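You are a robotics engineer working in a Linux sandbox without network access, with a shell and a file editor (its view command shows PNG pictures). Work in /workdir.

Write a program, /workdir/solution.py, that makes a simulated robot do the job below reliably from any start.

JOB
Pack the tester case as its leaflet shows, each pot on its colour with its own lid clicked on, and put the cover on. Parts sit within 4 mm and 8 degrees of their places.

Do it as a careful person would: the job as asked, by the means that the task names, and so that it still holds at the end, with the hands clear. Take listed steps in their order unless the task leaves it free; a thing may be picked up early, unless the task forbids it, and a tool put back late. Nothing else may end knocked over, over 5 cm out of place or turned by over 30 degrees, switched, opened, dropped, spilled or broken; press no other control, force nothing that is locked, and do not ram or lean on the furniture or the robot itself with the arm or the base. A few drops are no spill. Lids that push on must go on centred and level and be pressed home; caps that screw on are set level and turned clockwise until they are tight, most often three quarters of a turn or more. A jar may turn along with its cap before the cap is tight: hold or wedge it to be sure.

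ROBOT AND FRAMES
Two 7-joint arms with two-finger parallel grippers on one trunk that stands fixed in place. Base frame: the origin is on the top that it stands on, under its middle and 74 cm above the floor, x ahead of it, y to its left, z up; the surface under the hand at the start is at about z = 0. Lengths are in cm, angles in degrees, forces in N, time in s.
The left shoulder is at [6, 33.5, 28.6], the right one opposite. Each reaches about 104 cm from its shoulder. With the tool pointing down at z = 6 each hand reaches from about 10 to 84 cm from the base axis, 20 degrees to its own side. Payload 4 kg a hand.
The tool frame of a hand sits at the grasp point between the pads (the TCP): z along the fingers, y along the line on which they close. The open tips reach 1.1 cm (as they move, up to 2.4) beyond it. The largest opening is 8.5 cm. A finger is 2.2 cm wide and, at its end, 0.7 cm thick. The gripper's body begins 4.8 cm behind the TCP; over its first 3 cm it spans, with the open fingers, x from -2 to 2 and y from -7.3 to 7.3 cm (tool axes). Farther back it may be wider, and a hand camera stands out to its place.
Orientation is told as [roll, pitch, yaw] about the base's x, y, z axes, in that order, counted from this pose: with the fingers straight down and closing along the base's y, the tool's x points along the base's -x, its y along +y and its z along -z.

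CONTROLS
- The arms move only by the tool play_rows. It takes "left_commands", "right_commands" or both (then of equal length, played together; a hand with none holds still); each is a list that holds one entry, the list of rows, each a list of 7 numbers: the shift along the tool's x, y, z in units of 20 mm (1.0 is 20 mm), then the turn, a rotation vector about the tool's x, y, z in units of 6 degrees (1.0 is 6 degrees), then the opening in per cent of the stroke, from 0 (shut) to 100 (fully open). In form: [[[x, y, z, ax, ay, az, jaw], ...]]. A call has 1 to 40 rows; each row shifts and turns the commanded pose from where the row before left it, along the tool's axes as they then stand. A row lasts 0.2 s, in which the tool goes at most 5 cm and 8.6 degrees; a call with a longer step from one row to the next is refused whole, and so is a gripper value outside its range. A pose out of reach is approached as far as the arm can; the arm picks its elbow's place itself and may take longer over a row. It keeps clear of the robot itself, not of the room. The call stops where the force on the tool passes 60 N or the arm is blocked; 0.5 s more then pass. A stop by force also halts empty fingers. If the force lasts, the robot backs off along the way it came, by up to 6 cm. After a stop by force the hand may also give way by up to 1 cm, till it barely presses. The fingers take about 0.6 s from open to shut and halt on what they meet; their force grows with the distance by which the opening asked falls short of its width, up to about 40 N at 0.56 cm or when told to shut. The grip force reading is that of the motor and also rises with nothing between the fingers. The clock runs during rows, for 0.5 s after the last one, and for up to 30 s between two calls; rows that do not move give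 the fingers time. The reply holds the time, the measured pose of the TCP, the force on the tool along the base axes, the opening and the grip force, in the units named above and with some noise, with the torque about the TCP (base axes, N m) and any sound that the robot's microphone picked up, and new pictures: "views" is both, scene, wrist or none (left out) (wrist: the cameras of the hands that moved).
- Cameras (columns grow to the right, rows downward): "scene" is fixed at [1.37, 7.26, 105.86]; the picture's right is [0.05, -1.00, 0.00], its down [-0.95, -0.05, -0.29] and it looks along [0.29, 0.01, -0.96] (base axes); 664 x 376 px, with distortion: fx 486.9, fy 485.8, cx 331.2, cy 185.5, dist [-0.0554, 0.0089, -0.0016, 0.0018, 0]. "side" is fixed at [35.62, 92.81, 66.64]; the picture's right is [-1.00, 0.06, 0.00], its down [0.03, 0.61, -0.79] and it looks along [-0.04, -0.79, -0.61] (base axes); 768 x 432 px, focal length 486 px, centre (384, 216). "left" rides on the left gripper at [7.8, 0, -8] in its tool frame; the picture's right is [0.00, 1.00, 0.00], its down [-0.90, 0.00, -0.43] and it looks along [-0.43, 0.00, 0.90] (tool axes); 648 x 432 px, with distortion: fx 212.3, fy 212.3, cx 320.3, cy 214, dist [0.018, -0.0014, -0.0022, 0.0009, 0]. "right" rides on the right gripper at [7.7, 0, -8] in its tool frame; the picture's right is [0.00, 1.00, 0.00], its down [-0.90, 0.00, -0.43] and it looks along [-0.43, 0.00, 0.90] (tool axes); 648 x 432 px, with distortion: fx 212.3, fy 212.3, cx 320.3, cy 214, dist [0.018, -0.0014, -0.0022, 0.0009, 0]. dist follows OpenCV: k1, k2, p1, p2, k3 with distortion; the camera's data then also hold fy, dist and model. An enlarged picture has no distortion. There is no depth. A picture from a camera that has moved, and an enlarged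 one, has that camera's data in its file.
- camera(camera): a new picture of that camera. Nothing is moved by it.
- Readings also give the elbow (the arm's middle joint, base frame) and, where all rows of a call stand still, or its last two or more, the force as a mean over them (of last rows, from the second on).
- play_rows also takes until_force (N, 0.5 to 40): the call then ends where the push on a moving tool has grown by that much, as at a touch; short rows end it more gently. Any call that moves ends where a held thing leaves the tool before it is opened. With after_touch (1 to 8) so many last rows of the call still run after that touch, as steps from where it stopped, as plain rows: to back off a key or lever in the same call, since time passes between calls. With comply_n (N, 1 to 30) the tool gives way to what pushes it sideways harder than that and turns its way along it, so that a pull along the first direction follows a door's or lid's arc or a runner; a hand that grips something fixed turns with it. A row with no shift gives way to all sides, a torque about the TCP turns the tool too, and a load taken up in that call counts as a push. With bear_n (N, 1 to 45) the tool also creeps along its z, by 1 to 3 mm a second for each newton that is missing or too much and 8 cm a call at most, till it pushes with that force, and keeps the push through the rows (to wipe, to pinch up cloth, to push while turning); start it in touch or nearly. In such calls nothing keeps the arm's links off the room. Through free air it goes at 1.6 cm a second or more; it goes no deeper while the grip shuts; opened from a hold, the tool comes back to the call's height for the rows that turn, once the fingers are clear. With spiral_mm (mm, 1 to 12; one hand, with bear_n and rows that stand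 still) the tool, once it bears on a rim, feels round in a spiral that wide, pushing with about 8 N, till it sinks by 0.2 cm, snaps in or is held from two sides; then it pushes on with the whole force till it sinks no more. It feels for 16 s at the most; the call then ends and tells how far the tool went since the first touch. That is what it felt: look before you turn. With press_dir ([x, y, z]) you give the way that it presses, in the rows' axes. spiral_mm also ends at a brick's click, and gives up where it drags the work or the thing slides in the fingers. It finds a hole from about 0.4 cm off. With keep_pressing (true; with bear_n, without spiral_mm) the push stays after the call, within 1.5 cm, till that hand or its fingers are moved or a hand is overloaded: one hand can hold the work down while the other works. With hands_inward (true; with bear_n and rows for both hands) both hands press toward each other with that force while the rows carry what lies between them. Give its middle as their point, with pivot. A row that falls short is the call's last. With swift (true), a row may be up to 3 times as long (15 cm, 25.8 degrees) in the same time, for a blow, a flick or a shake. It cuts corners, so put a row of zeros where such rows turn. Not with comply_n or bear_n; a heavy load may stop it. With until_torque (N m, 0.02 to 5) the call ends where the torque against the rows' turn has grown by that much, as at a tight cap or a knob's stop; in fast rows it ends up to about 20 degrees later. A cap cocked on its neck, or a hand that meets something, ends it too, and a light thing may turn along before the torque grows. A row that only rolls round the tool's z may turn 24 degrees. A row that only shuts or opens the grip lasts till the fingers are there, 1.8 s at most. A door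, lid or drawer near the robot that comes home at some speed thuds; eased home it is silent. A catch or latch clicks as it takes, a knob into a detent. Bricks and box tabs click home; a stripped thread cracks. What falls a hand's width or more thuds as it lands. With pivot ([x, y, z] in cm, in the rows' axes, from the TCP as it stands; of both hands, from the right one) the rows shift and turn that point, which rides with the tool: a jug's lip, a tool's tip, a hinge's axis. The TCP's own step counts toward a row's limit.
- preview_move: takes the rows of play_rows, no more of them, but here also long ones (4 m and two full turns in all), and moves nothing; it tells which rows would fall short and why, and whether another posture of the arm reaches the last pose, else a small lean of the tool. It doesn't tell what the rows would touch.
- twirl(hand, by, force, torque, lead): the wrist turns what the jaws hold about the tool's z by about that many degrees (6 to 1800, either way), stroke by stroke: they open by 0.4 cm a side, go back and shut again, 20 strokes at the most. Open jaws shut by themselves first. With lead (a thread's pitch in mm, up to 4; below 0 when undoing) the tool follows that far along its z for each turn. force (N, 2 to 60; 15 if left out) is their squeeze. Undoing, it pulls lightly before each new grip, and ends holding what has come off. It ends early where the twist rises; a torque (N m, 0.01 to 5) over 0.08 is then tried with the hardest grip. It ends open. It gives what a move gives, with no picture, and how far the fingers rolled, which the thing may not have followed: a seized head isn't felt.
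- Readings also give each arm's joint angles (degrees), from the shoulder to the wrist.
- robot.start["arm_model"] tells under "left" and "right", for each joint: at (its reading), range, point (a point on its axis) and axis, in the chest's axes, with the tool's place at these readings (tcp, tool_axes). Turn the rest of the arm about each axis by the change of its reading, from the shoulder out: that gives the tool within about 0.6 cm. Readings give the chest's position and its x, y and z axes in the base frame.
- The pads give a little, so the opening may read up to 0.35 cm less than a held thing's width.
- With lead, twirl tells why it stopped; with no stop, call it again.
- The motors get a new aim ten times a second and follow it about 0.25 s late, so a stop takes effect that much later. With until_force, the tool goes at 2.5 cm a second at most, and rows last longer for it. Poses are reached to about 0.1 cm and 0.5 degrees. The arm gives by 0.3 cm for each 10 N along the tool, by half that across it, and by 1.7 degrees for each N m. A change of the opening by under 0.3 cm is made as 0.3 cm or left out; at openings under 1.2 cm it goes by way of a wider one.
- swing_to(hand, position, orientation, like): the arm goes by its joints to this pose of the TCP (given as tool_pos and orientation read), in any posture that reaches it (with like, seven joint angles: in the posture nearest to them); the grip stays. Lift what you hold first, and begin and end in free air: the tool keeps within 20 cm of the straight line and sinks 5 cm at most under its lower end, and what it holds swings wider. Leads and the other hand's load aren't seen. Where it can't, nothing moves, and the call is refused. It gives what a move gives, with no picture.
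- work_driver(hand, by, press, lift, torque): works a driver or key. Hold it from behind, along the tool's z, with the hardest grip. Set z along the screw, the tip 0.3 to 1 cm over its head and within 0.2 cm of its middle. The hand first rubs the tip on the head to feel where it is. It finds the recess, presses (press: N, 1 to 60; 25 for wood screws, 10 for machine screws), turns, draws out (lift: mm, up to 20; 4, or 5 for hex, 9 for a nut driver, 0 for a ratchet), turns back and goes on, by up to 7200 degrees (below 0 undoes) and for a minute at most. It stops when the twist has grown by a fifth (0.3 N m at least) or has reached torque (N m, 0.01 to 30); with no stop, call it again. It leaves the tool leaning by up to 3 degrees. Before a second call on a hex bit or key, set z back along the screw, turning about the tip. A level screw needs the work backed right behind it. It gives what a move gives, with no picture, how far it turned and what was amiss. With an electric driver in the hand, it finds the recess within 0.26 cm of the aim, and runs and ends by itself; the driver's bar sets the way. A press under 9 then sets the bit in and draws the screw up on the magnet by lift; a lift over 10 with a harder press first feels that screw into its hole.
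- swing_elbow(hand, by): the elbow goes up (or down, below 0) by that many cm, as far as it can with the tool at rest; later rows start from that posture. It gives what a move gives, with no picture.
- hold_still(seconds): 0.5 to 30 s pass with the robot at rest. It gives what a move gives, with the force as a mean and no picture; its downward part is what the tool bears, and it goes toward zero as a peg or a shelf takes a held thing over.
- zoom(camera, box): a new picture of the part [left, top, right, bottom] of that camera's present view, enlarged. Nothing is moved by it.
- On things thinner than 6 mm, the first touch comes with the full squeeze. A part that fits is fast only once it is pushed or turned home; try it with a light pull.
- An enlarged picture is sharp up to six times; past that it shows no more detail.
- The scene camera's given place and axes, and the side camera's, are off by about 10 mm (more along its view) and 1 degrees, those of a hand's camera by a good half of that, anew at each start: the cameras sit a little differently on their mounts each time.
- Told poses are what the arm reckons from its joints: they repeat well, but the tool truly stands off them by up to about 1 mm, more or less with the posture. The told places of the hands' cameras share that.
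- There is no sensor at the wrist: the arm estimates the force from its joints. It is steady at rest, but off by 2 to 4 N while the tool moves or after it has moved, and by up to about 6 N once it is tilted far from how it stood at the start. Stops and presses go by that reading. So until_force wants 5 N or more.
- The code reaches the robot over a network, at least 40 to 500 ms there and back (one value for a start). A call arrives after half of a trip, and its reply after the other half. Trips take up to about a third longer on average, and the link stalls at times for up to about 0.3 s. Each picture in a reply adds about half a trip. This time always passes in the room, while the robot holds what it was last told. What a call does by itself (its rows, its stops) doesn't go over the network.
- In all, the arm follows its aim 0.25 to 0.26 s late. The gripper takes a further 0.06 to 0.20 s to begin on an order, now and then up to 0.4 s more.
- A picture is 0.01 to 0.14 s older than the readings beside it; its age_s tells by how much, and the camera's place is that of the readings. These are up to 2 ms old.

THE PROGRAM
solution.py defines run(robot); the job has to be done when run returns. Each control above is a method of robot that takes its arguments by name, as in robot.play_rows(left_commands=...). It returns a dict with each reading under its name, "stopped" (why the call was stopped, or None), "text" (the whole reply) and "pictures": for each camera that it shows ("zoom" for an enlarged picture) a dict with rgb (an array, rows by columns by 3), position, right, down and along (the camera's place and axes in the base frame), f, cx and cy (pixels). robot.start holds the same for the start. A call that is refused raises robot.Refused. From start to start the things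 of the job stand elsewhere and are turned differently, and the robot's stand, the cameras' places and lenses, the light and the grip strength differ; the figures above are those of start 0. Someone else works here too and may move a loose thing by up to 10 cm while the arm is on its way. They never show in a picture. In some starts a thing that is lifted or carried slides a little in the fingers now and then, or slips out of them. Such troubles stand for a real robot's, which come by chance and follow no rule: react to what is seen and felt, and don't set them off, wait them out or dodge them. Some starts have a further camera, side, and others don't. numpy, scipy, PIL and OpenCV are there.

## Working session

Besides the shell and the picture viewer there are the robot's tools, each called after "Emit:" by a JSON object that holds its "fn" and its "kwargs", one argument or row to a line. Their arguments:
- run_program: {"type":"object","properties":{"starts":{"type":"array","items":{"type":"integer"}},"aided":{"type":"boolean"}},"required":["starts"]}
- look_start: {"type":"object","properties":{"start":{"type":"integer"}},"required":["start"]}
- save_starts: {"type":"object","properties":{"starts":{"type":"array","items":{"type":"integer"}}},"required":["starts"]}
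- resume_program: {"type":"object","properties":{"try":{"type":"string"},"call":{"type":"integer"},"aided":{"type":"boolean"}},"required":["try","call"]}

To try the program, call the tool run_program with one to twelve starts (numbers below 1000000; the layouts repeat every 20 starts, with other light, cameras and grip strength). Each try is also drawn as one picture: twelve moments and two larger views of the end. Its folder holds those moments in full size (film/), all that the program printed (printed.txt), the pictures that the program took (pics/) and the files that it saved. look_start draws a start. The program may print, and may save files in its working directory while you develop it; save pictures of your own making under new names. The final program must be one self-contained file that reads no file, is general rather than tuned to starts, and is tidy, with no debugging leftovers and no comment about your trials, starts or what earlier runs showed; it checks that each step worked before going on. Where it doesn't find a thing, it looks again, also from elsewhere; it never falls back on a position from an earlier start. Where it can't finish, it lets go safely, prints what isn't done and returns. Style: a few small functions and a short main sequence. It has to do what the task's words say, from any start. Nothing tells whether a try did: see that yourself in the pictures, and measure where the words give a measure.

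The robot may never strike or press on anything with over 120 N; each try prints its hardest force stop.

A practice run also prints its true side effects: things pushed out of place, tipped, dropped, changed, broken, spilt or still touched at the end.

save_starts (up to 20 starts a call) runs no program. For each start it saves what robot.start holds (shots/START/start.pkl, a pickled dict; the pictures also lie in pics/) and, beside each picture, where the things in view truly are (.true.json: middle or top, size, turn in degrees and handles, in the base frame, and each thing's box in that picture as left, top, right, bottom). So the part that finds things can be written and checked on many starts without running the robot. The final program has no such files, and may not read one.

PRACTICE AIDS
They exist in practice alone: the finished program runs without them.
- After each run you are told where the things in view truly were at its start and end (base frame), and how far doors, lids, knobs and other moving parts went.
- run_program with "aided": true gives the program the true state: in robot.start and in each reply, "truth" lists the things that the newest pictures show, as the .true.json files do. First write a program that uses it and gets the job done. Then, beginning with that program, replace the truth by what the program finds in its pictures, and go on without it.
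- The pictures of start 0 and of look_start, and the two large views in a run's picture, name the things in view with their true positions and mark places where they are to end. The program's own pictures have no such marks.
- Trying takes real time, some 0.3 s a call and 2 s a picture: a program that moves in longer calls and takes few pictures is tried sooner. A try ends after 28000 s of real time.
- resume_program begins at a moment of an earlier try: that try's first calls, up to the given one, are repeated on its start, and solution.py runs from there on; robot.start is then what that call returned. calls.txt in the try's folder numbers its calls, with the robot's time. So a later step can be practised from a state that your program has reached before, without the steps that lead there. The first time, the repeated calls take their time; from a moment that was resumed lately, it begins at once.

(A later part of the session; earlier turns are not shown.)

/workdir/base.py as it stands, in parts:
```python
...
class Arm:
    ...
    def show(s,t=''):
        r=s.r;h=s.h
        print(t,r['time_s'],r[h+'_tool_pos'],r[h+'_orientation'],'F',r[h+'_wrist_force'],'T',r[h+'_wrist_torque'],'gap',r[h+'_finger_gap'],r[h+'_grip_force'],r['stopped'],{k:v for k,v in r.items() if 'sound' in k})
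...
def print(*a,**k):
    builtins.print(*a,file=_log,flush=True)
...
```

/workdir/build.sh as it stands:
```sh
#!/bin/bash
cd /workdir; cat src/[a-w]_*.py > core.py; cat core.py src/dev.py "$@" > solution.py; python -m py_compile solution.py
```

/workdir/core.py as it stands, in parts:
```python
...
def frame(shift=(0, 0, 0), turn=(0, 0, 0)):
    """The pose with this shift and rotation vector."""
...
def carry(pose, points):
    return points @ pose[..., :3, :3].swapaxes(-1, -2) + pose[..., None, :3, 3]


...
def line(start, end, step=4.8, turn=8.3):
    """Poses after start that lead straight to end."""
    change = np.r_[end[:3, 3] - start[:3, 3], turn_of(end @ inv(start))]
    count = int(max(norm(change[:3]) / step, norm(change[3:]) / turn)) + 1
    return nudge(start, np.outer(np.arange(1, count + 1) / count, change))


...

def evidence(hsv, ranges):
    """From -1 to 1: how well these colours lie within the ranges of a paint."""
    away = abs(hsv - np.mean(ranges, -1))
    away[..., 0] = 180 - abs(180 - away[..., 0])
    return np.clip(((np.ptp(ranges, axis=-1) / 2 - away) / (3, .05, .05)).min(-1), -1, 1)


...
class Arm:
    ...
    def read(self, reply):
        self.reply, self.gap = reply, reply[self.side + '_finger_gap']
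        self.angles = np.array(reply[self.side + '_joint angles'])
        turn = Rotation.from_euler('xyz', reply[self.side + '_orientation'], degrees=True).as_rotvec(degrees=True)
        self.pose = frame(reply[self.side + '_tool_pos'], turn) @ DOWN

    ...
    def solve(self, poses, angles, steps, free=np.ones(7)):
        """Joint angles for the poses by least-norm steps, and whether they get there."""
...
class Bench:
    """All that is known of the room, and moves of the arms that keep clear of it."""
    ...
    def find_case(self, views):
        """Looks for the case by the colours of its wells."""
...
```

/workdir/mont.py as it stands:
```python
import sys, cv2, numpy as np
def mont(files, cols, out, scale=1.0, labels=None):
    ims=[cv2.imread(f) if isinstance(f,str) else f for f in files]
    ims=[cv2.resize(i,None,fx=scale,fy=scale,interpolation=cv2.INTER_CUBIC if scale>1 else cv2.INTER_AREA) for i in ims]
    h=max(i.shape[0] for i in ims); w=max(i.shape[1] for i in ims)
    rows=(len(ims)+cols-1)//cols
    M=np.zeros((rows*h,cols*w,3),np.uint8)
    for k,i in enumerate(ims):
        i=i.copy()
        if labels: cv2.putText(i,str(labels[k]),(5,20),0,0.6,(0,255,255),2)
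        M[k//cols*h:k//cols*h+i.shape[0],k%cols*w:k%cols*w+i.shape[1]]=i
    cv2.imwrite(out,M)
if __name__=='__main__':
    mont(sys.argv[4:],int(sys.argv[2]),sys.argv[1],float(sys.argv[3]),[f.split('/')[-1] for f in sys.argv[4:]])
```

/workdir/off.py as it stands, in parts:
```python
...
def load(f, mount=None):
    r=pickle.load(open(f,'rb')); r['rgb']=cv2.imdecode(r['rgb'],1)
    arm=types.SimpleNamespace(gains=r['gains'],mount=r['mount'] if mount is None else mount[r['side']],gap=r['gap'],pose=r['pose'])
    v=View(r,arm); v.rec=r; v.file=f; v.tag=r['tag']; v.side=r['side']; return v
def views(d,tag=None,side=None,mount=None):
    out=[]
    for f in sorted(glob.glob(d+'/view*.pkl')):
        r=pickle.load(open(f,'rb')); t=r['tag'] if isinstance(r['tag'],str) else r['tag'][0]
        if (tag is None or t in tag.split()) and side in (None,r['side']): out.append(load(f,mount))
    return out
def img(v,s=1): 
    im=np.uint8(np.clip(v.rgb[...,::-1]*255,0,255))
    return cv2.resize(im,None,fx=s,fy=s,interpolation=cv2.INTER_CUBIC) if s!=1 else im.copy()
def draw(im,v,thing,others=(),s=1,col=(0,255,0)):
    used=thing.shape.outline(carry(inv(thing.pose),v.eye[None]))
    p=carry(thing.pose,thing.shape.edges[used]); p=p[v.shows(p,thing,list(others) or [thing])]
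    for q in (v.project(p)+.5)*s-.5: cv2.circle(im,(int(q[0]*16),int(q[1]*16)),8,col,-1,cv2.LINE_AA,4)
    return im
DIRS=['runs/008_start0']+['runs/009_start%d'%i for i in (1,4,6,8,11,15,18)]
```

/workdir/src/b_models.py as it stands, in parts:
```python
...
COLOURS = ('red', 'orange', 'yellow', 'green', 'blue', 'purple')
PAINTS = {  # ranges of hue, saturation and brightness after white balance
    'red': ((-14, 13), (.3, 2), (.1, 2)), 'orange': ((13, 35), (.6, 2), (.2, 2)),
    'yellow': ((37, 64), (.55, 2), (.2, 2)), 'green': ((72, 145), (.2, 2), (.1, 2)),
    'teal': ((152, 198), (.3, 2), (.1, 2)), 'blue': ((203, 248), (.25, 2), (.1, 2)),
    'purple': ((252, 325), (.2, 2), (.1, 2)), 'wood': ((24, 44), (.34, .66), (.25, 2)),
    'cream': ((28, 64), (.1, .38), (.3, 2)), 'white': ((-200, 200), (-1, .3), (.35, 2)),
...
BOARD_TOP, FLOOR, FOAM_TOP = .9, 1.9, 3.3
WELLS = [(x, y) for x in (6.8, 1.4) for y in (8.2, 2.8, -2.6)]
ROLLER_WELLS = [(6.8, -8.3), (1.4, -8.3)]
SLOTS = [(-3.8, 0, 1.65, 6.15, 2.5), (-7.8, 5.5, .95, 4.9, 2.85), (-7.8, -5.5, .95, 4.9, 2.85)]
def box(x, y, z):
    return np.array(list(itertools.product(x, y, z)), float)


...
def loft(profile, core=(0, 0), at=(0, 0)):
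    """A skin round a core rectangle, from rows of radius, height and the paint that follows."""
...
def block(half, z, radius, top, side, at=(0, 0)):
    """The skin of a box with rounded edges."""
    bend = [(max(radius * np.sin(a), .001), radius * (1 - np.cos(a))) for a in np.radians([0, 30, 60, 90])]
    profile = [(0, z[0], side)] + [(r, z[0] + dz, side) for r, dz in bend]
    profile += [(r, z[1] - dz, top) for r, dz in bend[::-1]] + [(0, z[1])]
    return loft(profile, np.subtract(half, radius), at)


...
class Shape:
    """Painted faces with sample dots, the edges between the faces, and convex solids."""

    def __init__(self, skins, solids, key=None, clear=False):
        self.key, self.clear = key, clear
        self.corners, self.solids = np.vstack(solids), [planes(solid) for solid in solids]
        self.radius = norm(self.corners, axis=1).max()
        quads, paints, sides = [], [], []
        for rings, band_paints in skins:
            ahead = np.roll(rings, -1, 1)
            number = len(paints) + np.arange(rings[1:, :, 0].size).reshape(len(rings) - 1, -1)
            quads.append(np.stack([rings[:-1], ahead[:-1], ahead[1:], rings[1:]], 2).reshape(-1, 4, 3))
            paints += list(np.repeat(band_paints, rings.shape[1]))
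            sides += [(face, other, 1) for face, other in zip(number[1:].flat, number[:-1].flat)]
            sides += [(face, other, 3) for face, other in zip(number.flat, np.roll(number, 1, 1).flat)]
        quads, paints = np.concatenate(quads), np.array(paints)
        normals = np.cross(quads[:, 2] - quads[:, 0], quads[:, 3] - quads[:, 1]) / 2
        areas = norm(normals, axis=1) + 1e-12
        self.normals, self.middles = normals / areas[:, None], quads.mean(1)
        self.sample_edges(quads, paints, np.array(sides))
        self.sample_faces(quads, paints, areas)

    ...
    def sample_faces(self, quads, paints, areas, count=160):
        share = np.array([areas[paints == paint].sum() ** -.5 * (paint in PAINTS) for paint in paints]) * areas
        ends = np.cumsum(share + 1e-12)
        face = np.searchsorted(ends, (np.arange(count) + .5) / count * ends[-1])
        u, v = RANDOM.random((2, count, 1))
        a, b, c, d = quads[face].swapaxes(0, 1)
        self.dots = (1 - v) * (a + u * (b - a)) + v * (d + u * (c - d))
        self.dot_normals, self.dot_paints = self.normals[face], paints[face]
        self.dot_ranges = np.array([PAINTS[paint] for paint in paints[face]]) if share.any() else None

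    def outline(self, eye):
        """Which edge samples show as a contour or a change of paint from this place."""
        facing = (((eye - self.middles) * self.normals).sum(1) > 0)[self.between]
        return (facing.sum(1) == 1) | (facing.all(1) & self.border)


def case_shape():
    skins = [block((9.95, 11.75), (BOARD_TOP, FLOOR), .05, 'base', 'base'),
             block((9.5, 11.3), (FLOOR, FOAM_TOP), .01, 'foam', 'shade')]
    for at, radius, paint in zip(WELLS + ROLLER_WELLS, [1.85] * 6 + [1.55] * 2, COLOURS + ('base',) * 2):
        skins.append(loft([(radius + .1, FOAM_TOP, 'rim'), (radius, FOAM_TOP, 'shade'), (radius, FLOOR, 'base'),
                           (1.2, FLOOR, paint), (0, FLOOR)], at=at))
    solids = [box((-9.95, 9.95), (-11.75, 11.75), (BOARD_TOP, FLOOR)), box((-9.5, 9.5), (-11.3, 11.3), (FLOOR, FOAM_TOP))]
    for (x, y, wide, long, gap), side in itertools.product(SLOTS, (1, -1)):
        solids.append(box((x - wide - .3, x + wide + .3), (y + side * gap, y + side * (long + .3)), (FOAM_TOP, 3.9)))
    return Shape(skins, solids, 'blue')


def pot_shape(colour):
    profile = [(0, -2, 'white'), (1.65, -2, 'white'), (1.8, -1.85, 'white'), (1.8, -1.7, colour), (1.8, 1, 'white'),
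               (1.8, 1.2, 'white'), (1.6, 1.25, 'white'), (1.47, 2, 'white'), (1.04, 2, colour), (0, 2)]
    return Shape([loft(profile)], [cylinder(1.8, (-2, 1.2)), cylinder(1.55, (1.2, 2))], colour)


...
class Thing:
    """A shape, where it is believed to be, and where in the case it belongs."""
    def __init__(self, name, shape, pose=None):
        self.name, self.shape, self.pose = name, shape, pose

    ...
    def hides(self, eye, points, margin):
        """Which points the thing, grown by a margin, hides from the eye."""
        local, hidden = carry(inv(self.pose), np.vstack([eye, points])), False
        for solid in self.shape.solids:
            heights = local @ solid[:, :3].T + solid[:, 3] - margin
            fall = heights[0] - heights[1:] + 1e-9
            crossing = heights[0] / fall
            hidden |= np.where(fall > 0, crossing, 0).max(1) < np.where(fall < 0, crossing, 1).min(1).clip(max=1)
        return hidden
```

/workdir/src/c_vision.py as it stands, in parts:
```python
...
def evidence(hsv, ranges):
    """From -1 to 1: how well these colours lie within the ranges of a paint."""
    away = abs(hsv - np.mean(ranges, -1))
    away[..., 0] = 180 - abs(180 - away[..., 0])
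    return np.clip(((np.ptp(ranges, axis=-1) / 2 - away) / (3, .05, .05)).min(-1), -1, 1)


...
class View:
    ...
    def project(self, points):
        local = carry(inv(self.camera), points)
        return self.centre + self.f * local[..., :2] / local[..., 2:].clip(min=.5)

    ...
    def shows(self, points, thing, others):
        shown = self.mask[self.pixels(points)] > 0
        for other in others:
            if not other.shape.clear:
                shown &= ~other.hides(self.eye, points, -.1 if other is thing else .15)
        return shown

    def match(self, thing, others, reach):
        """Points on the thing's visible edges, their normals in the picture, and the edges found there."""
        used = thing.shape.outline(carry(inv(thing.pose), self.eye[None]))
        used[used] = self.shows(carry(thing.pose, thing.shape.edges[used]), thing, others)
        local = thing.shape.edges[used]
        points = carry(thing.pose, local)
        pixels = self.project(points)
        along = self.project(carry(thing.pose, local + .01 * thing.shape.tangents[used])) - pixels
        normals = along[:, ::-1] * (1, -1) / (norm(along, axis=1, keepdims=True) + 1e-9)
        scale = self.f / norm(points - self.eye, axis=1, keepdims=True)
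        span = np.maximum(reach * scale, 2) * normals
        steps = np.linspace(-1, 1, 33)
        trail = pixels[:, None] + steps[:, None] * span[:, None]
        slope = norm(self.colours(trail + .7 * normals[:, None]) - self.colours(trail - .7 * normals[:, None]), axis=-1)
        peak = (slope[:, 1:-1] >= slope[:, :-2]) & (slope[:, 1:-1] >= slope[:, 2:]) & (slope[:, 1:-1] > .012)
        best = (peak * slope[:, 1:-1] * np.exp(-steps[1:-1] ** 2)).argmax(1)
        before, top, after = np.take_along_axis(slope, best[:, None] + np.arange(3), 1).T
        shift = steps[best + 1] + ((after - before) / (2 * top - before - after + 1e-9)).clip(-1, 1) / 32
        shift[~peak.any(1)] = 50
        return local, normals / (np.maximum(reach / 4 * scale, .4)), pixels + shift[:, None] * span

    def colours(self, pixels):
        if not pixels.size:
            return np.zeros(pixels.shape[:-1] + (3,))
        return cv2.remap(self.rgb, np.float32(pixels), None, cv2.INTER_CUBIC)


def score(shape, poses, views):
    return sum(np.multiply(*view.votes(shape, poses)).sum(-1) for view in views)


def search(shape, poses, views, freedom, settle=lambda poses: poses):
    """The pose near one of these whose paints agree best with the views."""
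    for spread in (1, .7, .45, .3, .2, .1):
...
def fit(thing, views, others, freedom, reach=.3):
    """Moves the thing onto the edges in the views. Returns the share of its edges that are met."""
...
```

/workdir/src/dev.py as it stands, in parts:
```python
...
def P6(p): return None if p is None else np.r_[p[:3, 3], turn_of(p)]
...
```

View /workdir/tmp/a.png

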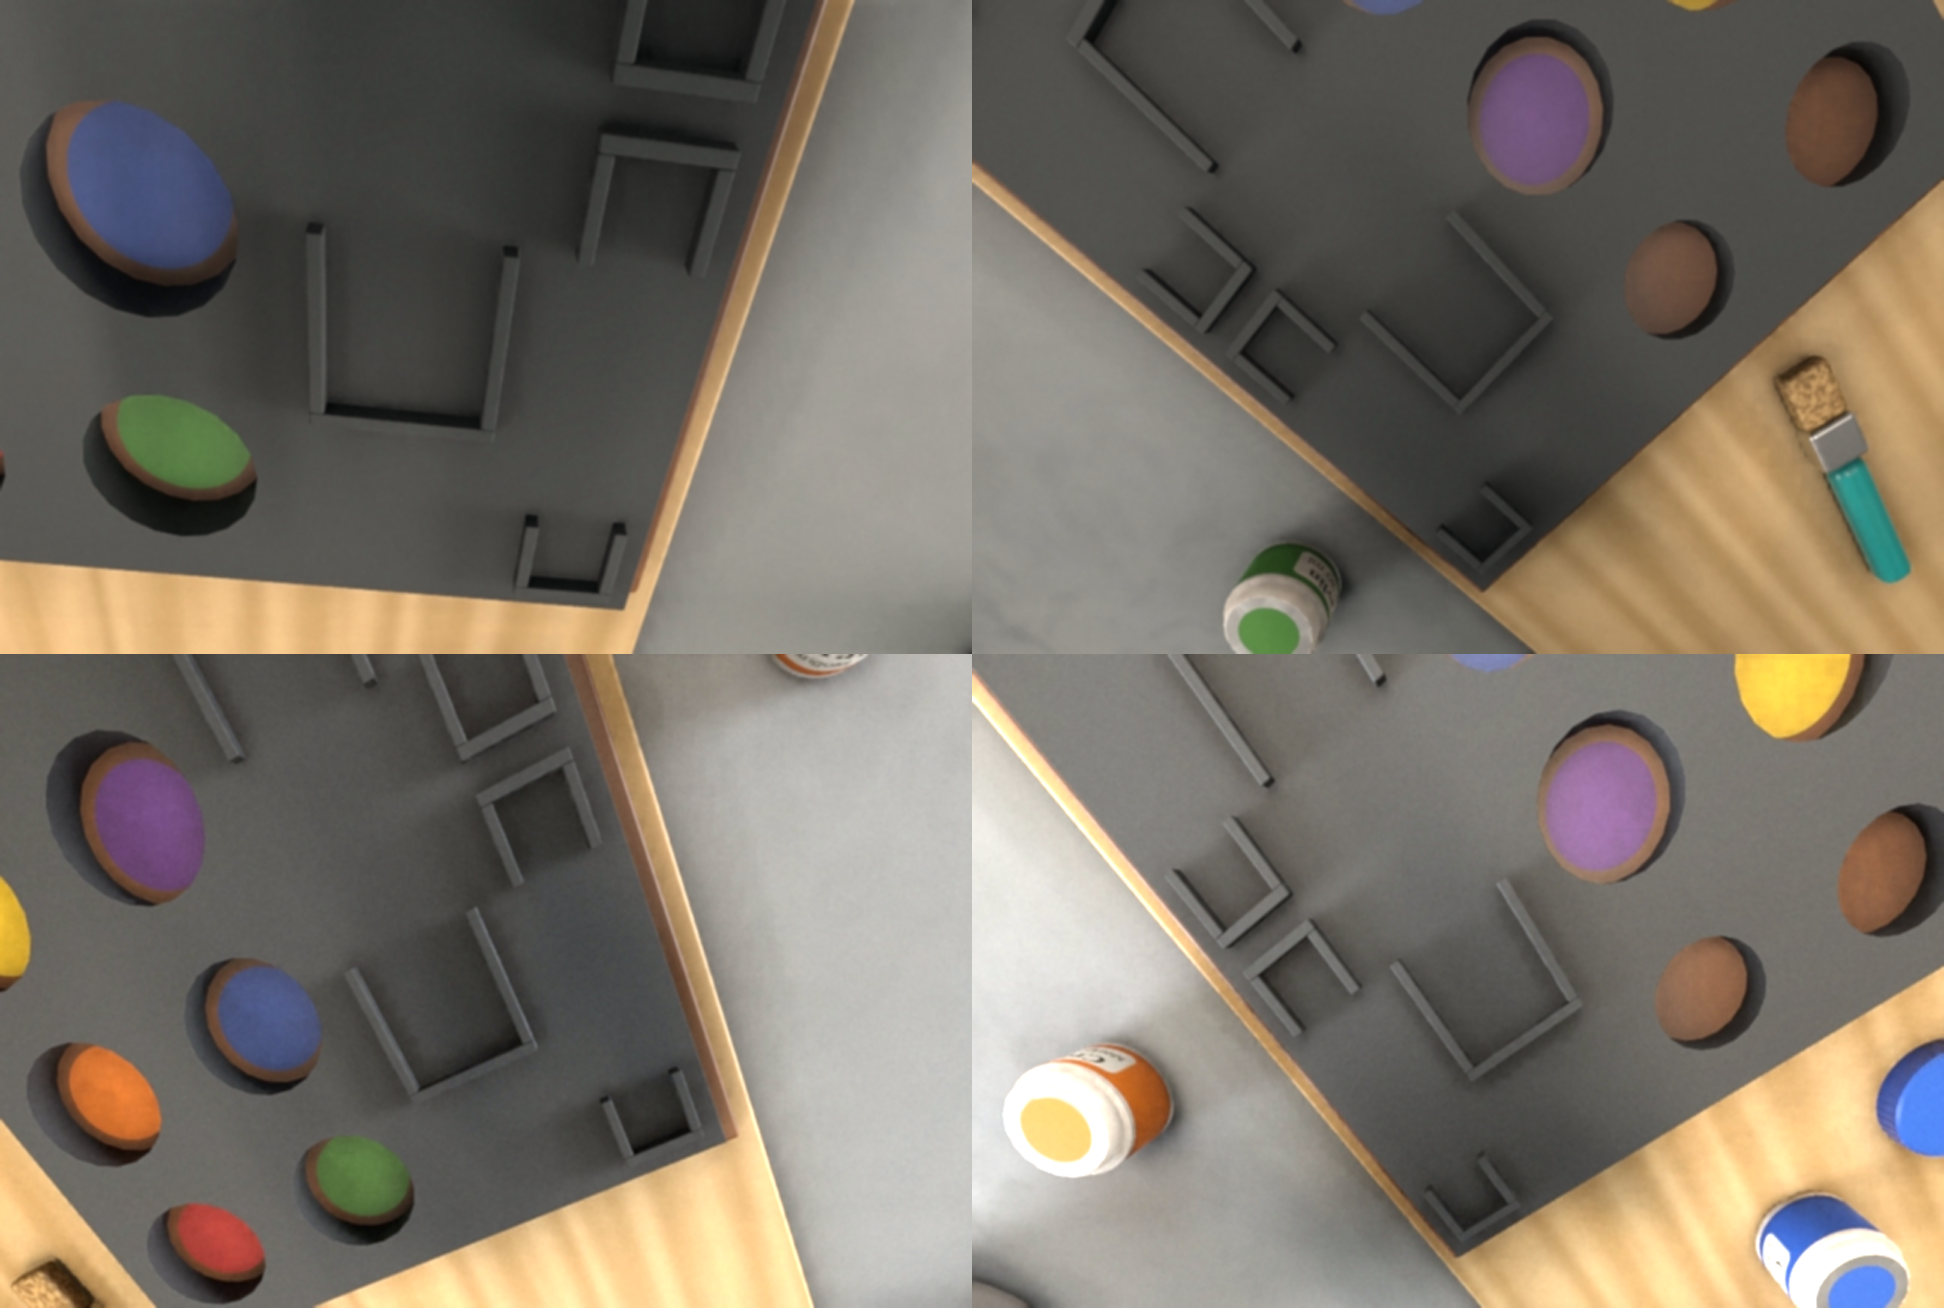

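```bash
cd /workdir && python - <<'E'
s=open('src/b_models.py').read()
s=s.replace('''    def __init__(self, skins, solids, key=None, clear=False):
        self.key, self.clear = key, clear
''','''    def __init__(self, skins, solids, key=None, clear=False, bores=np.zeros((0, 3))):
        self.key, self.clear, self.bores = key, clear, bores
''')
s=s.replace('''        self.normals, self.middles = normals / areas[:, None], quads.mean(1)
''','''        self.normals, self.middles = normals / areas[:, None], quads.mean(1)
        self.ranges = np.array([PAINTS.get(paint, np.zeros((3, 2))) for paint in paints], float)
''')
s=s.replace('''        self.dot_normals, self.dot_paints = self.normals[face], paints[face]
        self.dot_ranges = np.array([PAINTS[paint] for paint in paints[face]]) if share.any() else None
''','''        self.dot_normals, self.dot_paints, self.dot_ranges = self.normals[face], paints[face], self.ranges[face]
''')
s=s.replace('''        """Which edge samples show as a contour or a change of paint from this place."""
        facing = (((eye - self.middles) * self.normals).sum(1) > 0)[self.between]
        return (facing.sum(1) == 1) | (facing.all(1) & self.border)
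''','''        """Which edge samples show as a contour or a change of paint, and which of their two faces show."""
        facing = (((eye - self.middles) * self.normals).sum(1) > 0)[self.between]
        return (facing.sum(1) == 1) | (facing.all(1) & self.border), facing
''')
s=s.replace('''.min(1).clip(max=1)
        return hidden
''','''.min(1).clip(max=1)
        eye, ends, bores = local[0], local[1:], self.shape.bores
        mouths = ends + (eye - ends) * ((FOAM_TOP - ends[:, 2:]) / (eye[2] - ends[:, 2:])).clip(min=0)
        return hidden & (norm(mouths[:, None, :2] - bores[:, :2], axis=-1) > bores[:, 2] - .05).all(1)
''')
a=s.index('def case_shape'); b=s.index('def pot_shape')
s=s[:a]+'''def case_shape():
    skins = [block((9.95, 11.75), (BOARD_TOP, FLOOR), .01, 'base', 'base'),
             loft([(.01, FLOOR - .1, 'base'), (.01, FLOOR, 'foam'), (.01, FOAM_TOP, 'foam'), (0, FOAM_TOP)], (9.49, 11.29))]
    bores = np.column_stack([WELLS + ROLLER_WELLS, [1.85] * 6 + [1.55] * 2])
    for (*at, radius), paint in zip(bores, COLOURS + ('base',) * 2):
        skins.append(loft([(radius + .1, FOAM_TOP, 'foam'), (radius, FOAM_TOP, 'foam'), (radius, FLOOR, 'base'),
                           (1.5, FLOOR, paint), (0, FLOOR)], at=at))
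    solids = [box((-9.95, 9.95), (-11.75, 11.75), (BOARD_TOP, FLOOR)), box((-9.5, 9.5), (-11.3, 11.3), (FLOOR, FOAM_TOP))]
    for (x, y, wide, long, gap), side in itertools.product(SLOTS, (1, -1)):
        solids.append(box((x - wide - .3, x + wide + .3), (y + side * gap, y + side * (long + .3)), (FOAM_TOP, 3.9)))
    return Shape(skins, solids, 'blue', bores=bores)


'''+s[b:]
open('src/b_models.py','w').write(s)
s=open('src/c_vision.py').read()
a=s.index('    def match(self'); b=s.index('def score(')
s=s[:a]+'''    def match(self, thing, others, reach):
        """Points on the thing's visible edges, their normals in the picture, and the edges found there."""
        shape = thing.shape
        used, facing = shape.outline(carry(inv(thing.pose), self.eye[None]))
        used[used] = self.shows(carry(thing.pose, shape.edges[used]), thing, others)
        local, faces = shape.edges[used], shape.between[used]
        if not used.any():
            return local, local[:, :2], local[:, :2]
        points = carry(thing.pose, local)
        pixels = self.project(points)
        along = self.project(carry(thing.pose, local + .01 * shape.tangents[used])) - pixels
        normals = along[:, ::-1] * (1, -1) / (norm(along, axis=1, keepdims=True) + 1e-9)
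        scale = self.f / norm(points - self.eye, axis=1, keepdims=True)
        span, steps = np.maximum(reach * scale, 2) * normals, np.linspace(-1, 1, 33)
        trail = pixels[:, None] + steps[:, None] * span[:, None]
        slope = norm(np.subtract(*self.beside(self.rgb, trail, normals * .7)), axis=-1)
        ahead, behind = self.beside(self.rgb, trail, normals * np.maximum(1.5, scale / 16), cv2.COLOR_RGB2HSV)
        sides = np.sign(((self.project(carry(thing.pose, shape.middles[faces])) - pixels[:, None]) * normals[:, None]).sum(-1))
        change = [evidence(ahead, ranges) - evidence(behind, ranges) for ranges in shape.ranges[faces.T][:, :, None]]
        painted = ((sides * facing[used]).T[..., None] * change).sum(0).clip(-1, 2)
        peak = (slope[:, 1:-1] >= slope[:, :-2]) & (slope[:, 1:-1] >= slope[:, 2:]) & (slope[:, 1:-1] > .012)
        best = (peak * (slope ** .5 * np.exp(painted / 2 - steps ** 2))[:, 1:-1]).argmax(1)
        before, top, after = np.take_along_axis(slope, best[:, None] + np.arange(3), 1).T
        shift = steps[best + 1] + ((after - before) / (2 * top - before - after + 1e-9)).clip(-1, 1) / 32
        shift[~peak.any(1)] = 50
        return local, normals / np.maximum(reach / 4 * scale, .4), pixels + shift[:, None] * span

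    def beside(self, rgb, trail, offset, code=None):
        sides = [cv2.remap(self.rgb, np.float32(trail + sign * offset[:, None]), None, cv2.INTER_CUBIC) for sign in (1, -1)]
        return [cv2.cvtColor(side, code) for side in sides] if code else sides


'''+s[b:]
s=s.replace("self.beside(self.rgb, ","self.beside(").replace("def beside(self, rgb, ","def beside(self, ")
open('src/c_vision.py','w').write(s)
s=open('off.py').read()
s=s.replace("v.eye[None]))\n","v.eye[None]))[0]\n").replace("DIRS=['runs/008_start0']","NEW=sorted(glob.glob('runs/010_start*'))\nDIRS=['runs/008_start0']")
open('off.py','w').write(s)
E
./build.sh src/x_collect.py
cat > bundle.py <<'E'
from off import *
import scipy.sparse as sp, scipy.sparse.linalg as spl, sys
shape=case_shape(); bores=shape.bores
names=['foamx','foamy','foamz','basex','basey','basez0','rimr','floorr','discr','rimr2','floorr2']+[f'w{k}{a}' for k in range(8) for a in 'xy']
def fields(p):
    F=np.zeros((len(names),len(p),3)); d=p[:,None,:2]-bores[:,:2]; r=norm(d,axis=-1); k=r.argmin(1); i=np.arange(len(p)); r=r[i,k]; u=d[i,k]/r[:,None]
    w=r<bores[k,2]+.15; top=p[:,2]>3; out=~w; base=out&((abs(p[:,0])>9.7)|(abs(p[:,1])>11.5)); foam=out&~base
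    F[0,foam,0]=p[foam,0]/9.5;F[1,foam,1]=p[foam,1]/11.3;F[2,top,2]=1;F[3,base,0]=p[base,0]/9.95;F[4,base,1]=p[base,1]/11.75;F[5,p[:,2]<1.2,2]=1
    big=k<6; disc=w&(r<1.52)&big
    for n,m in ((6,w&big&top),(7,w&big&~top&~disc),(8,disc),(9,w&~big&top),(10,w&~big&~top)): F[n,m,:2]=u[m]
    for j in range(8): F[11+2*j,w&(k==j),0]=1;F[12+2*j,w&(k==j),1]=1
    return F
data=[]
for d in NEW:
    vs=views(d,'cal slots'); B=types.SimpleNamespace(case=Thing('case',shape))
    sc=pickle.load(open(d+'/scene.pkl','rb'))
    for v in vs:
        B.case.pose=sc['case'].copy()
        if v.tag=='cal': ok=Bench.find_case(B,[v])
        else: ok=fit(B.case,[v],[B.case],np.diag([.3,.3,.3,.5,.5,1]),.4)
        if ok: data.append((d,v,v.match(B.case,[B.case],.12),sc['case']))
        else: print('no',v.file)
        v.rgb=v.hsv=v.mask=None
ds=NEW; nP=len(names); N=nP+15*len(ds)
x=np.zeros(N)
for k,d in enumerate(ds):
    c=pickle.load(open(d+'/scene.pkl','rb'))['case']; x[nP+15*k:nP+15*k+2]=c[:2,3]
def res(v,m,y,dp):
    local,n,found=m; v.camera=v.told@frame(y[3:6],y[6:9])
    n=n/norm(n,axis=1,keepdims=True)
    return ((v.project(carry(frame([y[0],y[1],0],[0,0,y[2]]),local+dp))-found)*n).sum(-1)
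for it in range(14):
    H=np.eye(N)*1e-2; g=np.zeros(N); allr=[]; per=[]
    for d,v,m,_ in data:
        o=nP+15*ds.index(d); idx=np.r_[o:o+3, (o+3 if v.side=='left' else o+9)+np.arange(6)]
        F=fields(m[0]); dp=np.tensordot(x[:nP],F,1); r=res(v,m,x[idx],dp)
        J=[(res(v,m,x[idx],dp+.01*f)-r)/.01 for f in F]+[(res(v,m,x[idx]+.01*e,dp)-r)/.01 for e in np.eye(9)]
        J=np.array(J); s=max(.7,20*.5**it); w=1/(1+(r/s)**2)**2; ii=np.r_[:nP,idx]
        H[np.ix_(ii,ii)]+=J*w@J.T; g[ii]+=J*w@r; allr.append(r); per.append(np.median(abs(r)))
    x-=np.linalg.solve(H,g)
print(np.median(abs(np.concatenate(allr))),np.percentile(per,[10,50,90,100]))
print({n:round(a,3) for n,a in zip(names[:11],x.tolist())}); print(bores[:,:2]+x[11:nP].reshape(8,2))
print(x[nP:].reshape(-1,15))
E
time python bundle.py
```

```text
0.4072247181645513 [0.24 0.4  1.06 3.54]
{'foamx': 0.002, 'foamy': 0.006, 'foamz': -0.043, 'basex': 0.06, 'basey': 0.059, 'basez0': 0.0, 'rimr': -0.009, 'floorr': -0.009, 'discr': -0.007, 'rimr2': -0.011, 'floorr2': -0.01}
[[ 6.79  8.2 ]
 [ 6.79  2.8 ]
 [ 6.8  -2.6 ]
 [ 1.39  8.2 ]
 [ 1.39  2.8 ]
 [ 1.4  -2.6 ]
 [ 6.8  -8.3 ]
 [ 1.4  -8.3 ]]
[[31.72  5.43 -0.03  0.1  -0.13  0.44 -0.13 -0.48  0.39 -0.38  0.15  0.29  0.63 -0.07 -0.28]
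 [31.76 15.34  0.07 -0.61  0.11 -0.63 -0.53 -0.11 -0.05 -0.34  0.52 -0.69 -0.04 -0.11  0.15]
 [31.61 15.2   0.06 -0.31 -0.48  0.72 -0.25 -0.34 -0.25 -0.3   0.09  1.94  0.12  0.78 -0.43]
 [31.76  5.21  0.04 -0.41  0.78  0.46  0.09 -0.37  0.61  0.8  -0.38  0.76  0.44 -0.2   0.31]
 [31.66  5.39 -0.14  0.14 -0.48  0.26 -0.09  0.43 -0.24  0.51  0.04 -0.19  0.31  0.72  0.48]
 [31.62 15.38 -0.18  0.05  0.63  0.55 -0.13  0.08  0.07 -0.11 -0.3   0.42 -0.36 -0.15  0.51]
 [31.7  15.41 -0.06  0.32  0.28  0.51 -0.67 -0.07  0.26  0.19  0.12 -0.37  0.15  0.24 -0.08]
 [26.64 10.24  0.05 -0.15 -0.08 -0.03 -0.52  0.46  0.41 -0.01 -0.25  0.4  -0.18 -0.37 -0.42]
 [31.65 10.38 -0.06 -0.28 -0.43 -0.96 -0.29  0.24  0.48  0.22  0.36 -0.16 -0.11 -1.18  0.12]
 [31.69 15.38 -0.09  0.33 -0.05 -1.02  0.25 -0.23  0.57  0.04 -0.83 -0.11 -0.33 -0.27  0.34]
 [31.67 15.34  0.03  0.06 -0.27 -0.75 -0.25  0.2  -0.14 -0.01 -0.53 -0.95  0.35 -0.69  0.43]
 [31.6  15.26 -0.04  0.2   0.1  -0.41 -0.06  0.44  0.53 -0.37  0.64 -0.1  -0.36 -0.08  0.66]]
real	0m19.140s
user	0m24.847s
sys	0m0.464s
```

```bash
cd /workdir && cat >> bundle.py <<'E'
mounts={}
for k,d in enumerate(ds):
    o=nP+15*k; mounts[d]=dict(left=frame(x[o+3:o+6],x[o+6:o+9]),right=frame(x[o+9:o+12],x[o+12:o+15]),case=frame([*x[o:o+2],0],[0,0,x[o+2]]))
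pickle.dump(mounts,open('tmp/mounts.pkl','wb'))
for (d,v,m,_),p in zip(data,per):
    if d[-2:] not in ('13','t3','t5','t9'): continue
    v=load(v.file,mounts[d]); c=Thing('case',shape,mounts[d]['case'].copy()); s=fit(c,[v],[c],np.diag([1,1,1,1,1,1.]),.4)
    l,n,f=v.match(c,[c],.12); r=((v.project(carry(c.pose,l))-f)*n/norm(n,axis=1,keepdims=True)).sum(-1)
    print(v.file[9:],v.side[0],round(p,2),'|',round(s,2),round(np.median(abs(r)),2),P6(inv(mounts[d]['case'])@c.pose),round(v.rec['age_s'],2))
E
python bundle.py | tail -40
```

```text
start13/view003.pkl r 1.25 | 0.96 0.15 [ 0.09  0.06 -0.02 -0.02 -0.    0.06] 0.03
start13/view004.pkl r 0.43 | 0.76 0.32 [ 0.   -0.01  0.13 -1.12  0.48 -0.25] 0.03
start13/view005.pkl r 0.17 | 0.95 0.13 [-0.    0.01 -0.05 -0.13  0.05  0.03] 0.02
start13/view006.pkl r 0.3 | 0.89 0.22 [ 0.03  0.02 -0.04 -0.3   0.09  0.02] 0.04
start13/view009.pkl l 0.33 | 0.85 0.17 [-0.02 -0.04 -0.06 -0.27 -0.02  0.05] 0.02
start13/view010.pkl l 0.48 | 0.77 0.25 [ 0.02 -0.03 -0.04 -0.39 -0.14 -0.03] 0.04
start13/view011.pkl l 0.41 | 0.88 0.2 [-0.04  0.01 -0.06  0.13 -0.1  -0.02] 0.05
start13/view012.pkl l 0.33 | 0.8 0.24 [ 0.01  0.03 -0.03  0.26 -0.2   0.01] 0.05
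start13/view016.pkl l 0.62 | 0.89 0.32 [-0.05  0.01  0.05  0.42  0.5   0.08] 0.04
start13/view017.pkl l 1.73 | 0.89 0.27 [-0.06 -0.05  0.04 -0.4  -0.53  0.14] 0.03
start3/view003.pkl r 0.4 | 0.87 0.23 [ 0.   -0.05 -0.06  0.34 -0.39  0.11] 0.12
start3/view004.pkl r 0.36 | 0.93 0.19 [-0.03 -0.04  0.03  0.56  0.47  0.17] 0.11
start3/view005.pkl r 1.67 | 0.75 0.48 [-0.15 -0.01  0.23 -0.11 -1.04  0.12] 0.12
start3/view006.pkl r 1.05 | 0.88 0.23 [-0.17 -0.02  0.03 -0.61  0.2   0.25] 0.11
start3/view009.pkl l 0.41 | 0.81 0.26 [ 0.02  0.01 -0.1   0.03 -0.1   0.05] 0.12
start3/view010.pkl l 0.35 | 0.8 0.34 [ 0.04  0.01  0.01 -0.16 -0.34 -0.13] 0.12
start3/view011.pkl l 0.26 | 0.84 0.29 [ 0.    0.   -0.03 -0.06 -0.23 -0.07] 0.09
start3/view012.pkl l 0.43 | 0.85 0.19 [ 0.02  0.02 -0.1  -0.13 -0.13 -0.07] 0.11
start3/view016.pkl l 0.94 | 0.8 0.29 [-0.   -0.01  0.04  0.1   0.25  0.02] 0.11
start3/view017.pkl l 0.95 | 0.75 0.52 [-0.08 -0.01  0.11 -0.94  1.46  0.06] 0.1
start5/view003.pkl r 0.36 | 0.9 0.22 [ 0.04 -0.01 -0.05 -0.22  0.11  0.07] 0.14
start5/view004.pkl r 0.23 | 0.93 0.19 [ 0.   -0.02 -0.04 -0.13  0.05  0.07] 0.12
start5/view005.pkl r 1.06 | 0.78 0.38 [ 0.04 -0.16  0.18 -1.2  -0.29  0.11] 0.11
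start5/view006.pkl r 1.02 | 0.9 0.18 [ 0.   -0.17 -0.03  0.19 -0.31  0.13] 0.12
start5/view009.pkl l 1.72 | 0.88 0.19 [-0.23  0.09 -0.13  0.13  0.13  0.06] 0.12
start5/view010.pkl l 0.53 | 0.78 0.22 [-0.12  0.03 -0.03 -0.05  0.06 -0.12] 0.11
start5/view011.pkl l 0.27 | 0.82 0.23 [-0.01  0.01 -0.03 -0.1  -0.22 -0.02] 0.13
start5/view012.pkl l 0.62 | 0.91 0.17 [-0.01  0.08 -0.07  0.19 -0.32 -0.08] 0.12
start5/view016.pkl l 1.76 | 0.88 0.33 [-0.06  0.05  0.09  0.58  0.38  0.07] 0.1
start5/view017.pkl l 0.66 | 0.96 0.26 [ 0.05  0.02  0.03  0.15 -0.43 -0.01] 0.11
start9/view003.pkl r 1.45 | 0.79 0.33 [ 0.2   0.03 -0.01 -0.14  0.62 -0.27] 0.03
start9/view004.pkl r 1.35 | 0.78 0.36 [ 0.11 -0.1   0.31 -0.69  0.09  0.19] 0.04
start9/view005.pkl r 0.36 | 0.81 0.27 [ 0.01  0.01 -0.04  0.33 -0.42  0.05] 0.04
start9/view006.pkl r 0.49 | 0.83 0.23 [ 0.06  0.01 -0.05 -0.62 -0.29  0.08] 0.02
start9/view009.pkl l 0.59 | 0.83 0.21 [-0.04 -0.06 -0.14  0.    0.01  0.03] 0.03
start9/view010.pkl l 0.3 | 0.82 0.31 [ 0.05 -0.02  0.01 -0.38 -0.21 -0.07] 0.03
start9/view011.pkl l 0.29 | 0.83 0.22 [-0.02 -0.   -0.02 -0.03  0.05  0.02] 0.03
start9/view012.pkl l 0.39 | 0.84 0.22 [-0.02  0.04 -0.07  0.11 -0.05 -0.08] 0.04
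start9/view016.pkl l 0.25 | 0.87 0.39 [-0.08 -0.07  0.15 -0.81 -0.31 -0.42] 0.02
start9/view017.pkl l 0.83 | 0.72 0.54 [-0.03 -0.02  0.06 -0.31  0.86 -0.03] 0.02
```

```bash
cd /workdir && sed -i 's/block((9.95, 11.75), (BOARD_TOP, FLOOR)/block((10, 11.8), (BOARD_TOP, FLOOR)/; s/box((-9.95, 9.95), (-11.75, 11.75), (BOARD_TOP, FLOOR))/box((-10, 10), (-11.8, 11.8), (BOARD_TOP, FLOOR))/' src/b_models.py && ./build.sh && cat >> off.py <<'E'
MOUNTS=pickle.load(open('tmp/mounts.pkl','rb')) if os.path.exists('tmp/mounts.pkl') else {}
def resid(v,t,others=None,s=1.5,gain=15,reach=.12):
    l,n,f=v.match(t,others or [t],reach); n=n/norm(n,axis=1,keepdims=True); p=v.project(carry(t.pose,l)); r=((f-p)*n).sum(-1)
    im=img(v,s)
    for a,b,c in zip(p,n,r):
        a=(a+.5)*s-.5
        if abs(c)<8: cv2.line(im,tuple(np.int32(a*16)),tuple(np.int32((a+b*c*gain)*16)),(0,255,255),1,cv2.LINE_AA,4)
        cv2.circle(im,tuple(np.int32(a*16)),20,(0,0,255) if abs(c)>=8 else (0,255,0),-1,cv2.LINE_AA,4)
    return im
E
python - <<'E'
from off import *
from mont import mont
ims=[]
for f in ('3/view017','3/view005','9/view004','13/view004'):
    d='runs/010_start'+f.split('/')[0]; v=load('runs/010_start'+f+'.pkl',MOUNTS[d]); c=Thing('case',case_shape(),MOUNTS[d]['case'].copy())
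    for _ in range(2): s=fit(c,[v],[c],np.eye(6),.4); print(s,P6(inv(MOUNTS[d]['case'])@c.pose))
    ims.append(resid(v,c))
mont(ims,2,'tmp/a.png',1)
E
```

```text
0.8464730290456431 [-0.04  0.02  0.09 -0.62  0.8  -0.03]
0.6058091286307054 [-0.13 -0.03  0.11 -1.23  2.41  0.18]
0.7836134453781513 [-0.16 -0.05  0.15 -0.63 -0.7   0.2 ]
0.755741127348643 [-0.2  -0.08  0.2  -1.63  0.13  0.19]
0.7974947807933194 [ 0.13 -0.09  0.28 -0.25 -0.29  0.16]
0.7833333333333333 [ 0.13 -0.09  0.28 -0.22 -0.28  0.16]
0.792147806004619 [ 0.02 -0.04  0.1  -1.45  0.05 -0.15]
0.7945205479452054 [ 0.02 -0.06  0.11 -2.01 -0.   -0.08]
```

View /workdir/tmp/a.png

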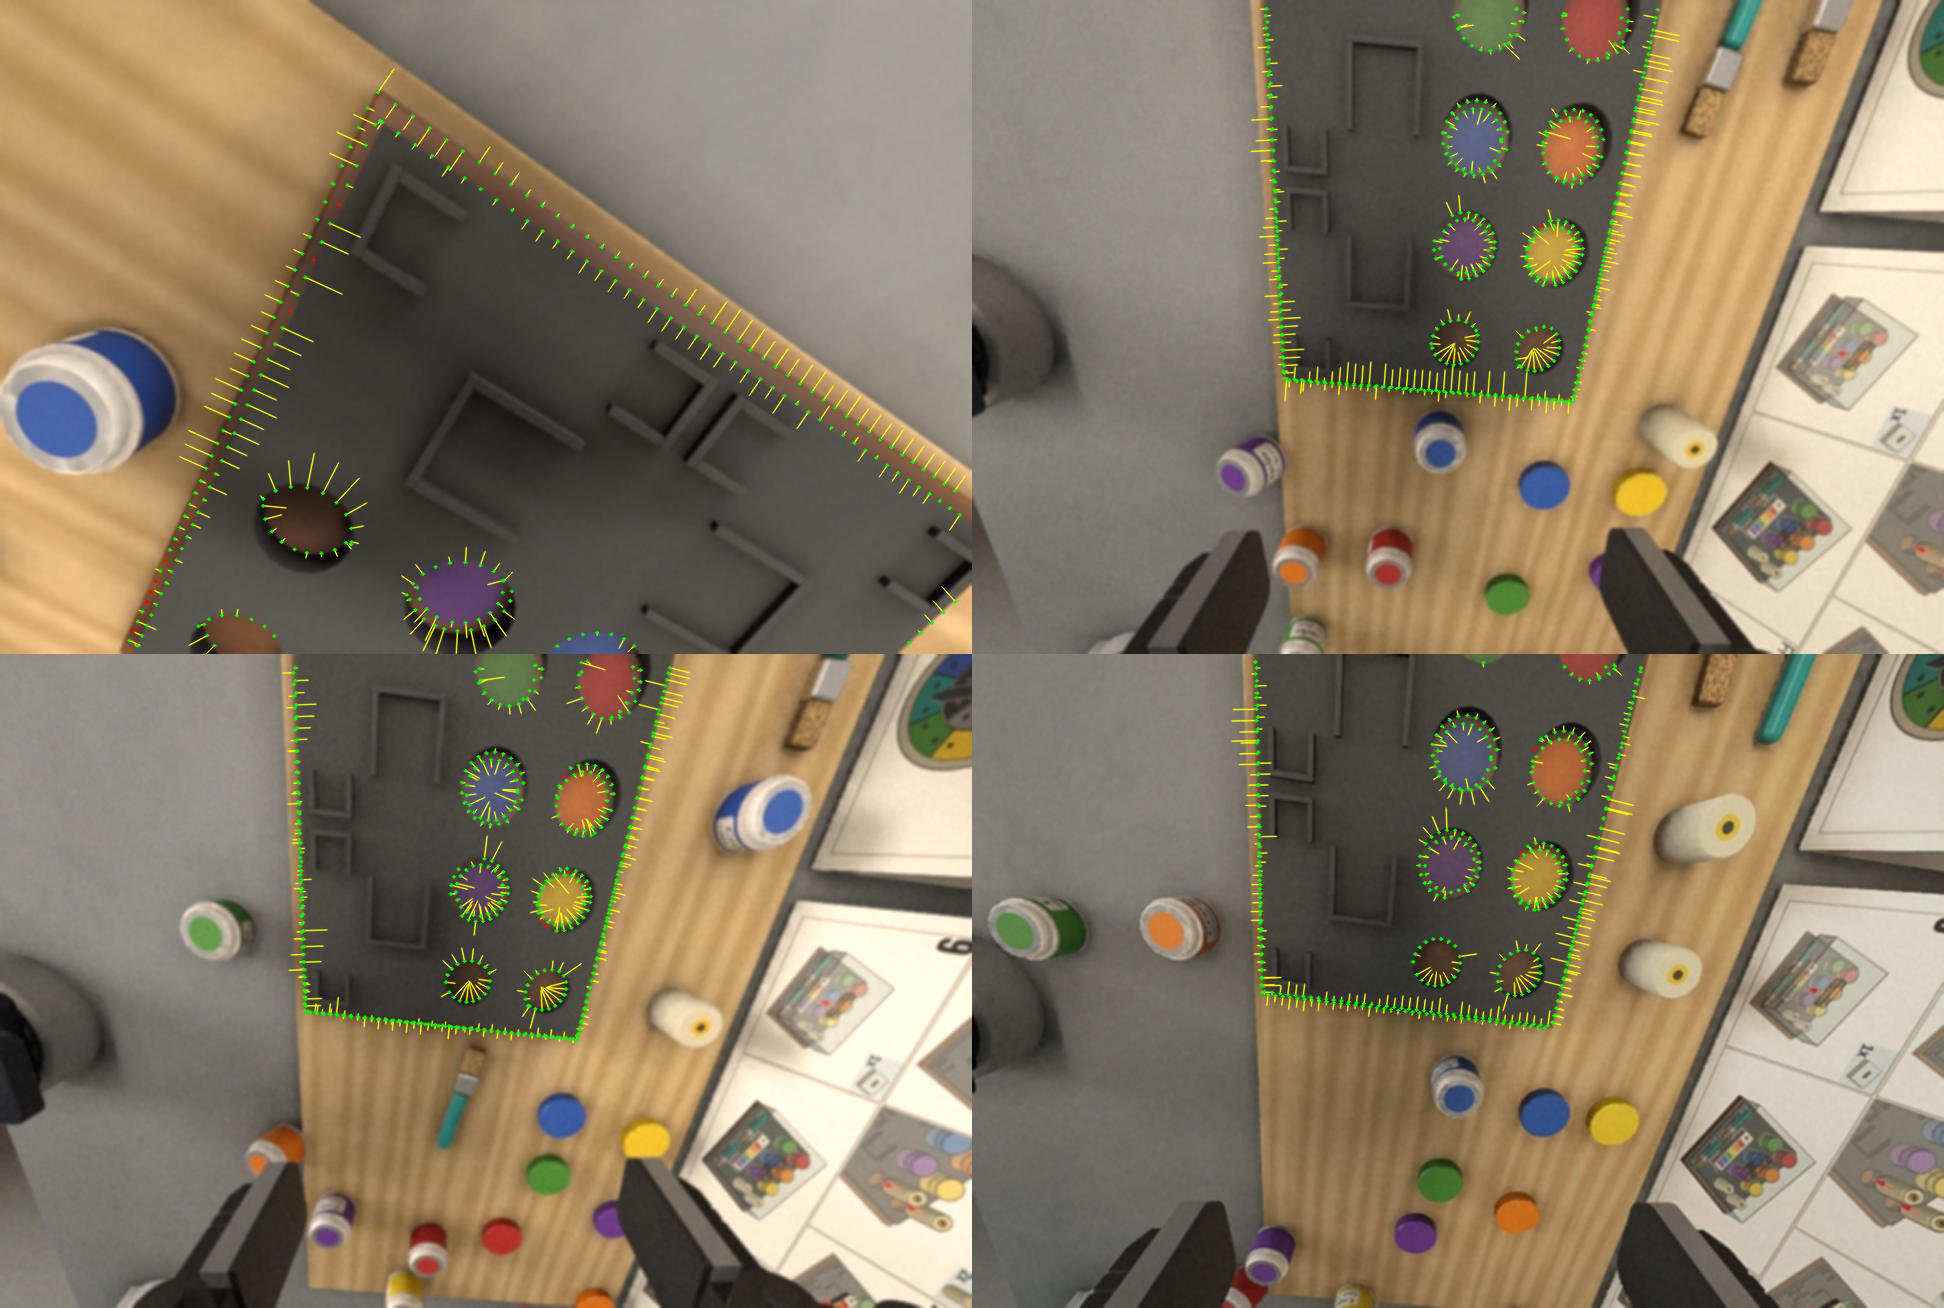

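```bash
cd /workdir && python - <<'E'
s=open('src/b_models.py').read()
a=s.index('def case_shape'); b=s.index('    solids = [box((-10, 10)')
s=s[:a]+'''def case_shape():
    hull = [loft([(.01, z, 'shell'), (0, z)], half)[0][0] for half, z in
            (((10, 11.8), BOARD_TOP), ((10, 11.8), FLOOR), ((9.5, 11.3), FOAM_TOP), ((0, 0), FOAM_TOP))]
    skins = [(np.array(hull), ['shell'] * 3), loft([(.01, FOAM_TOP, 'foam'), (0, FOAM_TOP)], (9.4, 11.2))]
    bores = np.column_stack([WELLS + ROLLER_WELLS, [1.85] * 6 + [1.55] * 2])
    for (*at, radius), paint in zip(bores, COLOURS + ('base',) * 2):
        skins.append(loft([(radius + .1, FOAM_TOP, 'foam'), (radius, FOAM_TOP, 'foam'), (radius, FLOOR)], at=at))
        skins.append(loft([(1.6, FLOOR, 'base'), (1.5, FLOOR, paint), (0, FLOOR)], at=at))
'''+s[b:]
open('src/b_models.py','w').write(s)
s=open('src/c_vision.py').read()
s=s.replace('''        shift[~peak.any(1)] = 50
        return local, normals / np.maximum(reach / 4 * scale, .4), pixels + shift[:, None] * span
''','''        shift[~peak.any(1)] = 50
        apart = (pixels[:, None] - pixels) @ np.stack([normals, normals[:, ::-1] * (1, -1)], -1)
        crowded = (abs(abs(apart[..., 0]) - CROWD / 2 - .3) < CROWD / 2) & (abs(apart[..., 1]) < 3 * abs(apart[..., 0]))
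        kept = ~crowded.any(1)
        return local[kept], (normals / np.maximum(reach / 4 * scale, .4))[kept], (pixels + shift[:, None] * span)[kept]
''').replace("def evidence(","CROWD = 3\n\n\ndef evidence(")
open('src/c_vision.py','w').write(s)
E
./build.sh; cat > t_case.py <<'E'
from off import *
import core
shape=case_shape()
V=[(d,v) for d in NEW[::2] for v in views(d,'cal slots',mount=MOUNTS[d])]
for cr in (0,2,3,4):
    core.CROWD=cr; out=[]
    for d,v in V:
        c=Thing('case',shape,MOUNTS[d]['case'].copy())
        for _ in range(2): s=fit(c,[v],[c],np.eye(6),.4)
        out.append(np.r_[s,P6(inv(MOUNTS[d]['case'])@c.pose)])
    out=np.array(out); print(cr,out.mean(0),out.std(0),abs(out).max(0))
E
python t_case.py
```

```text
0 [ 0.87  0.   -0.01  0.1   0.06 -0.11  0.02] [0.07 0.08 0.07 0.12 0.54 0.66 0.14] [0.96 0.19 0.16 0.35 1.8  1.62 0.39]
2 [ 0.88  0.01 -0.01  0.11  0.06 -0.14  0.03] [0.07 0.09 0.08 0.14 0.46 0.54 0.13] [0.97 0.23 0.18 0.51 0.97 1.55 0.39]
3 [ 0.88  0.01 -0.    0.1   0.02 -0.07  0.04] [0.06 0.09 0.08 0.13 0.44 0.4  0.14] [0.97 0.19 0.2  0.52 1.63 1.17 0.45]
4 [ 0.89  0.02  0.    0.12  0.05 -0.01  0.05] [0.05 0.09 0.09 0.13 0.35 0.35 0.15] [0.96 0.24 0.21 0.53 1.   1.15 0.45]
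```

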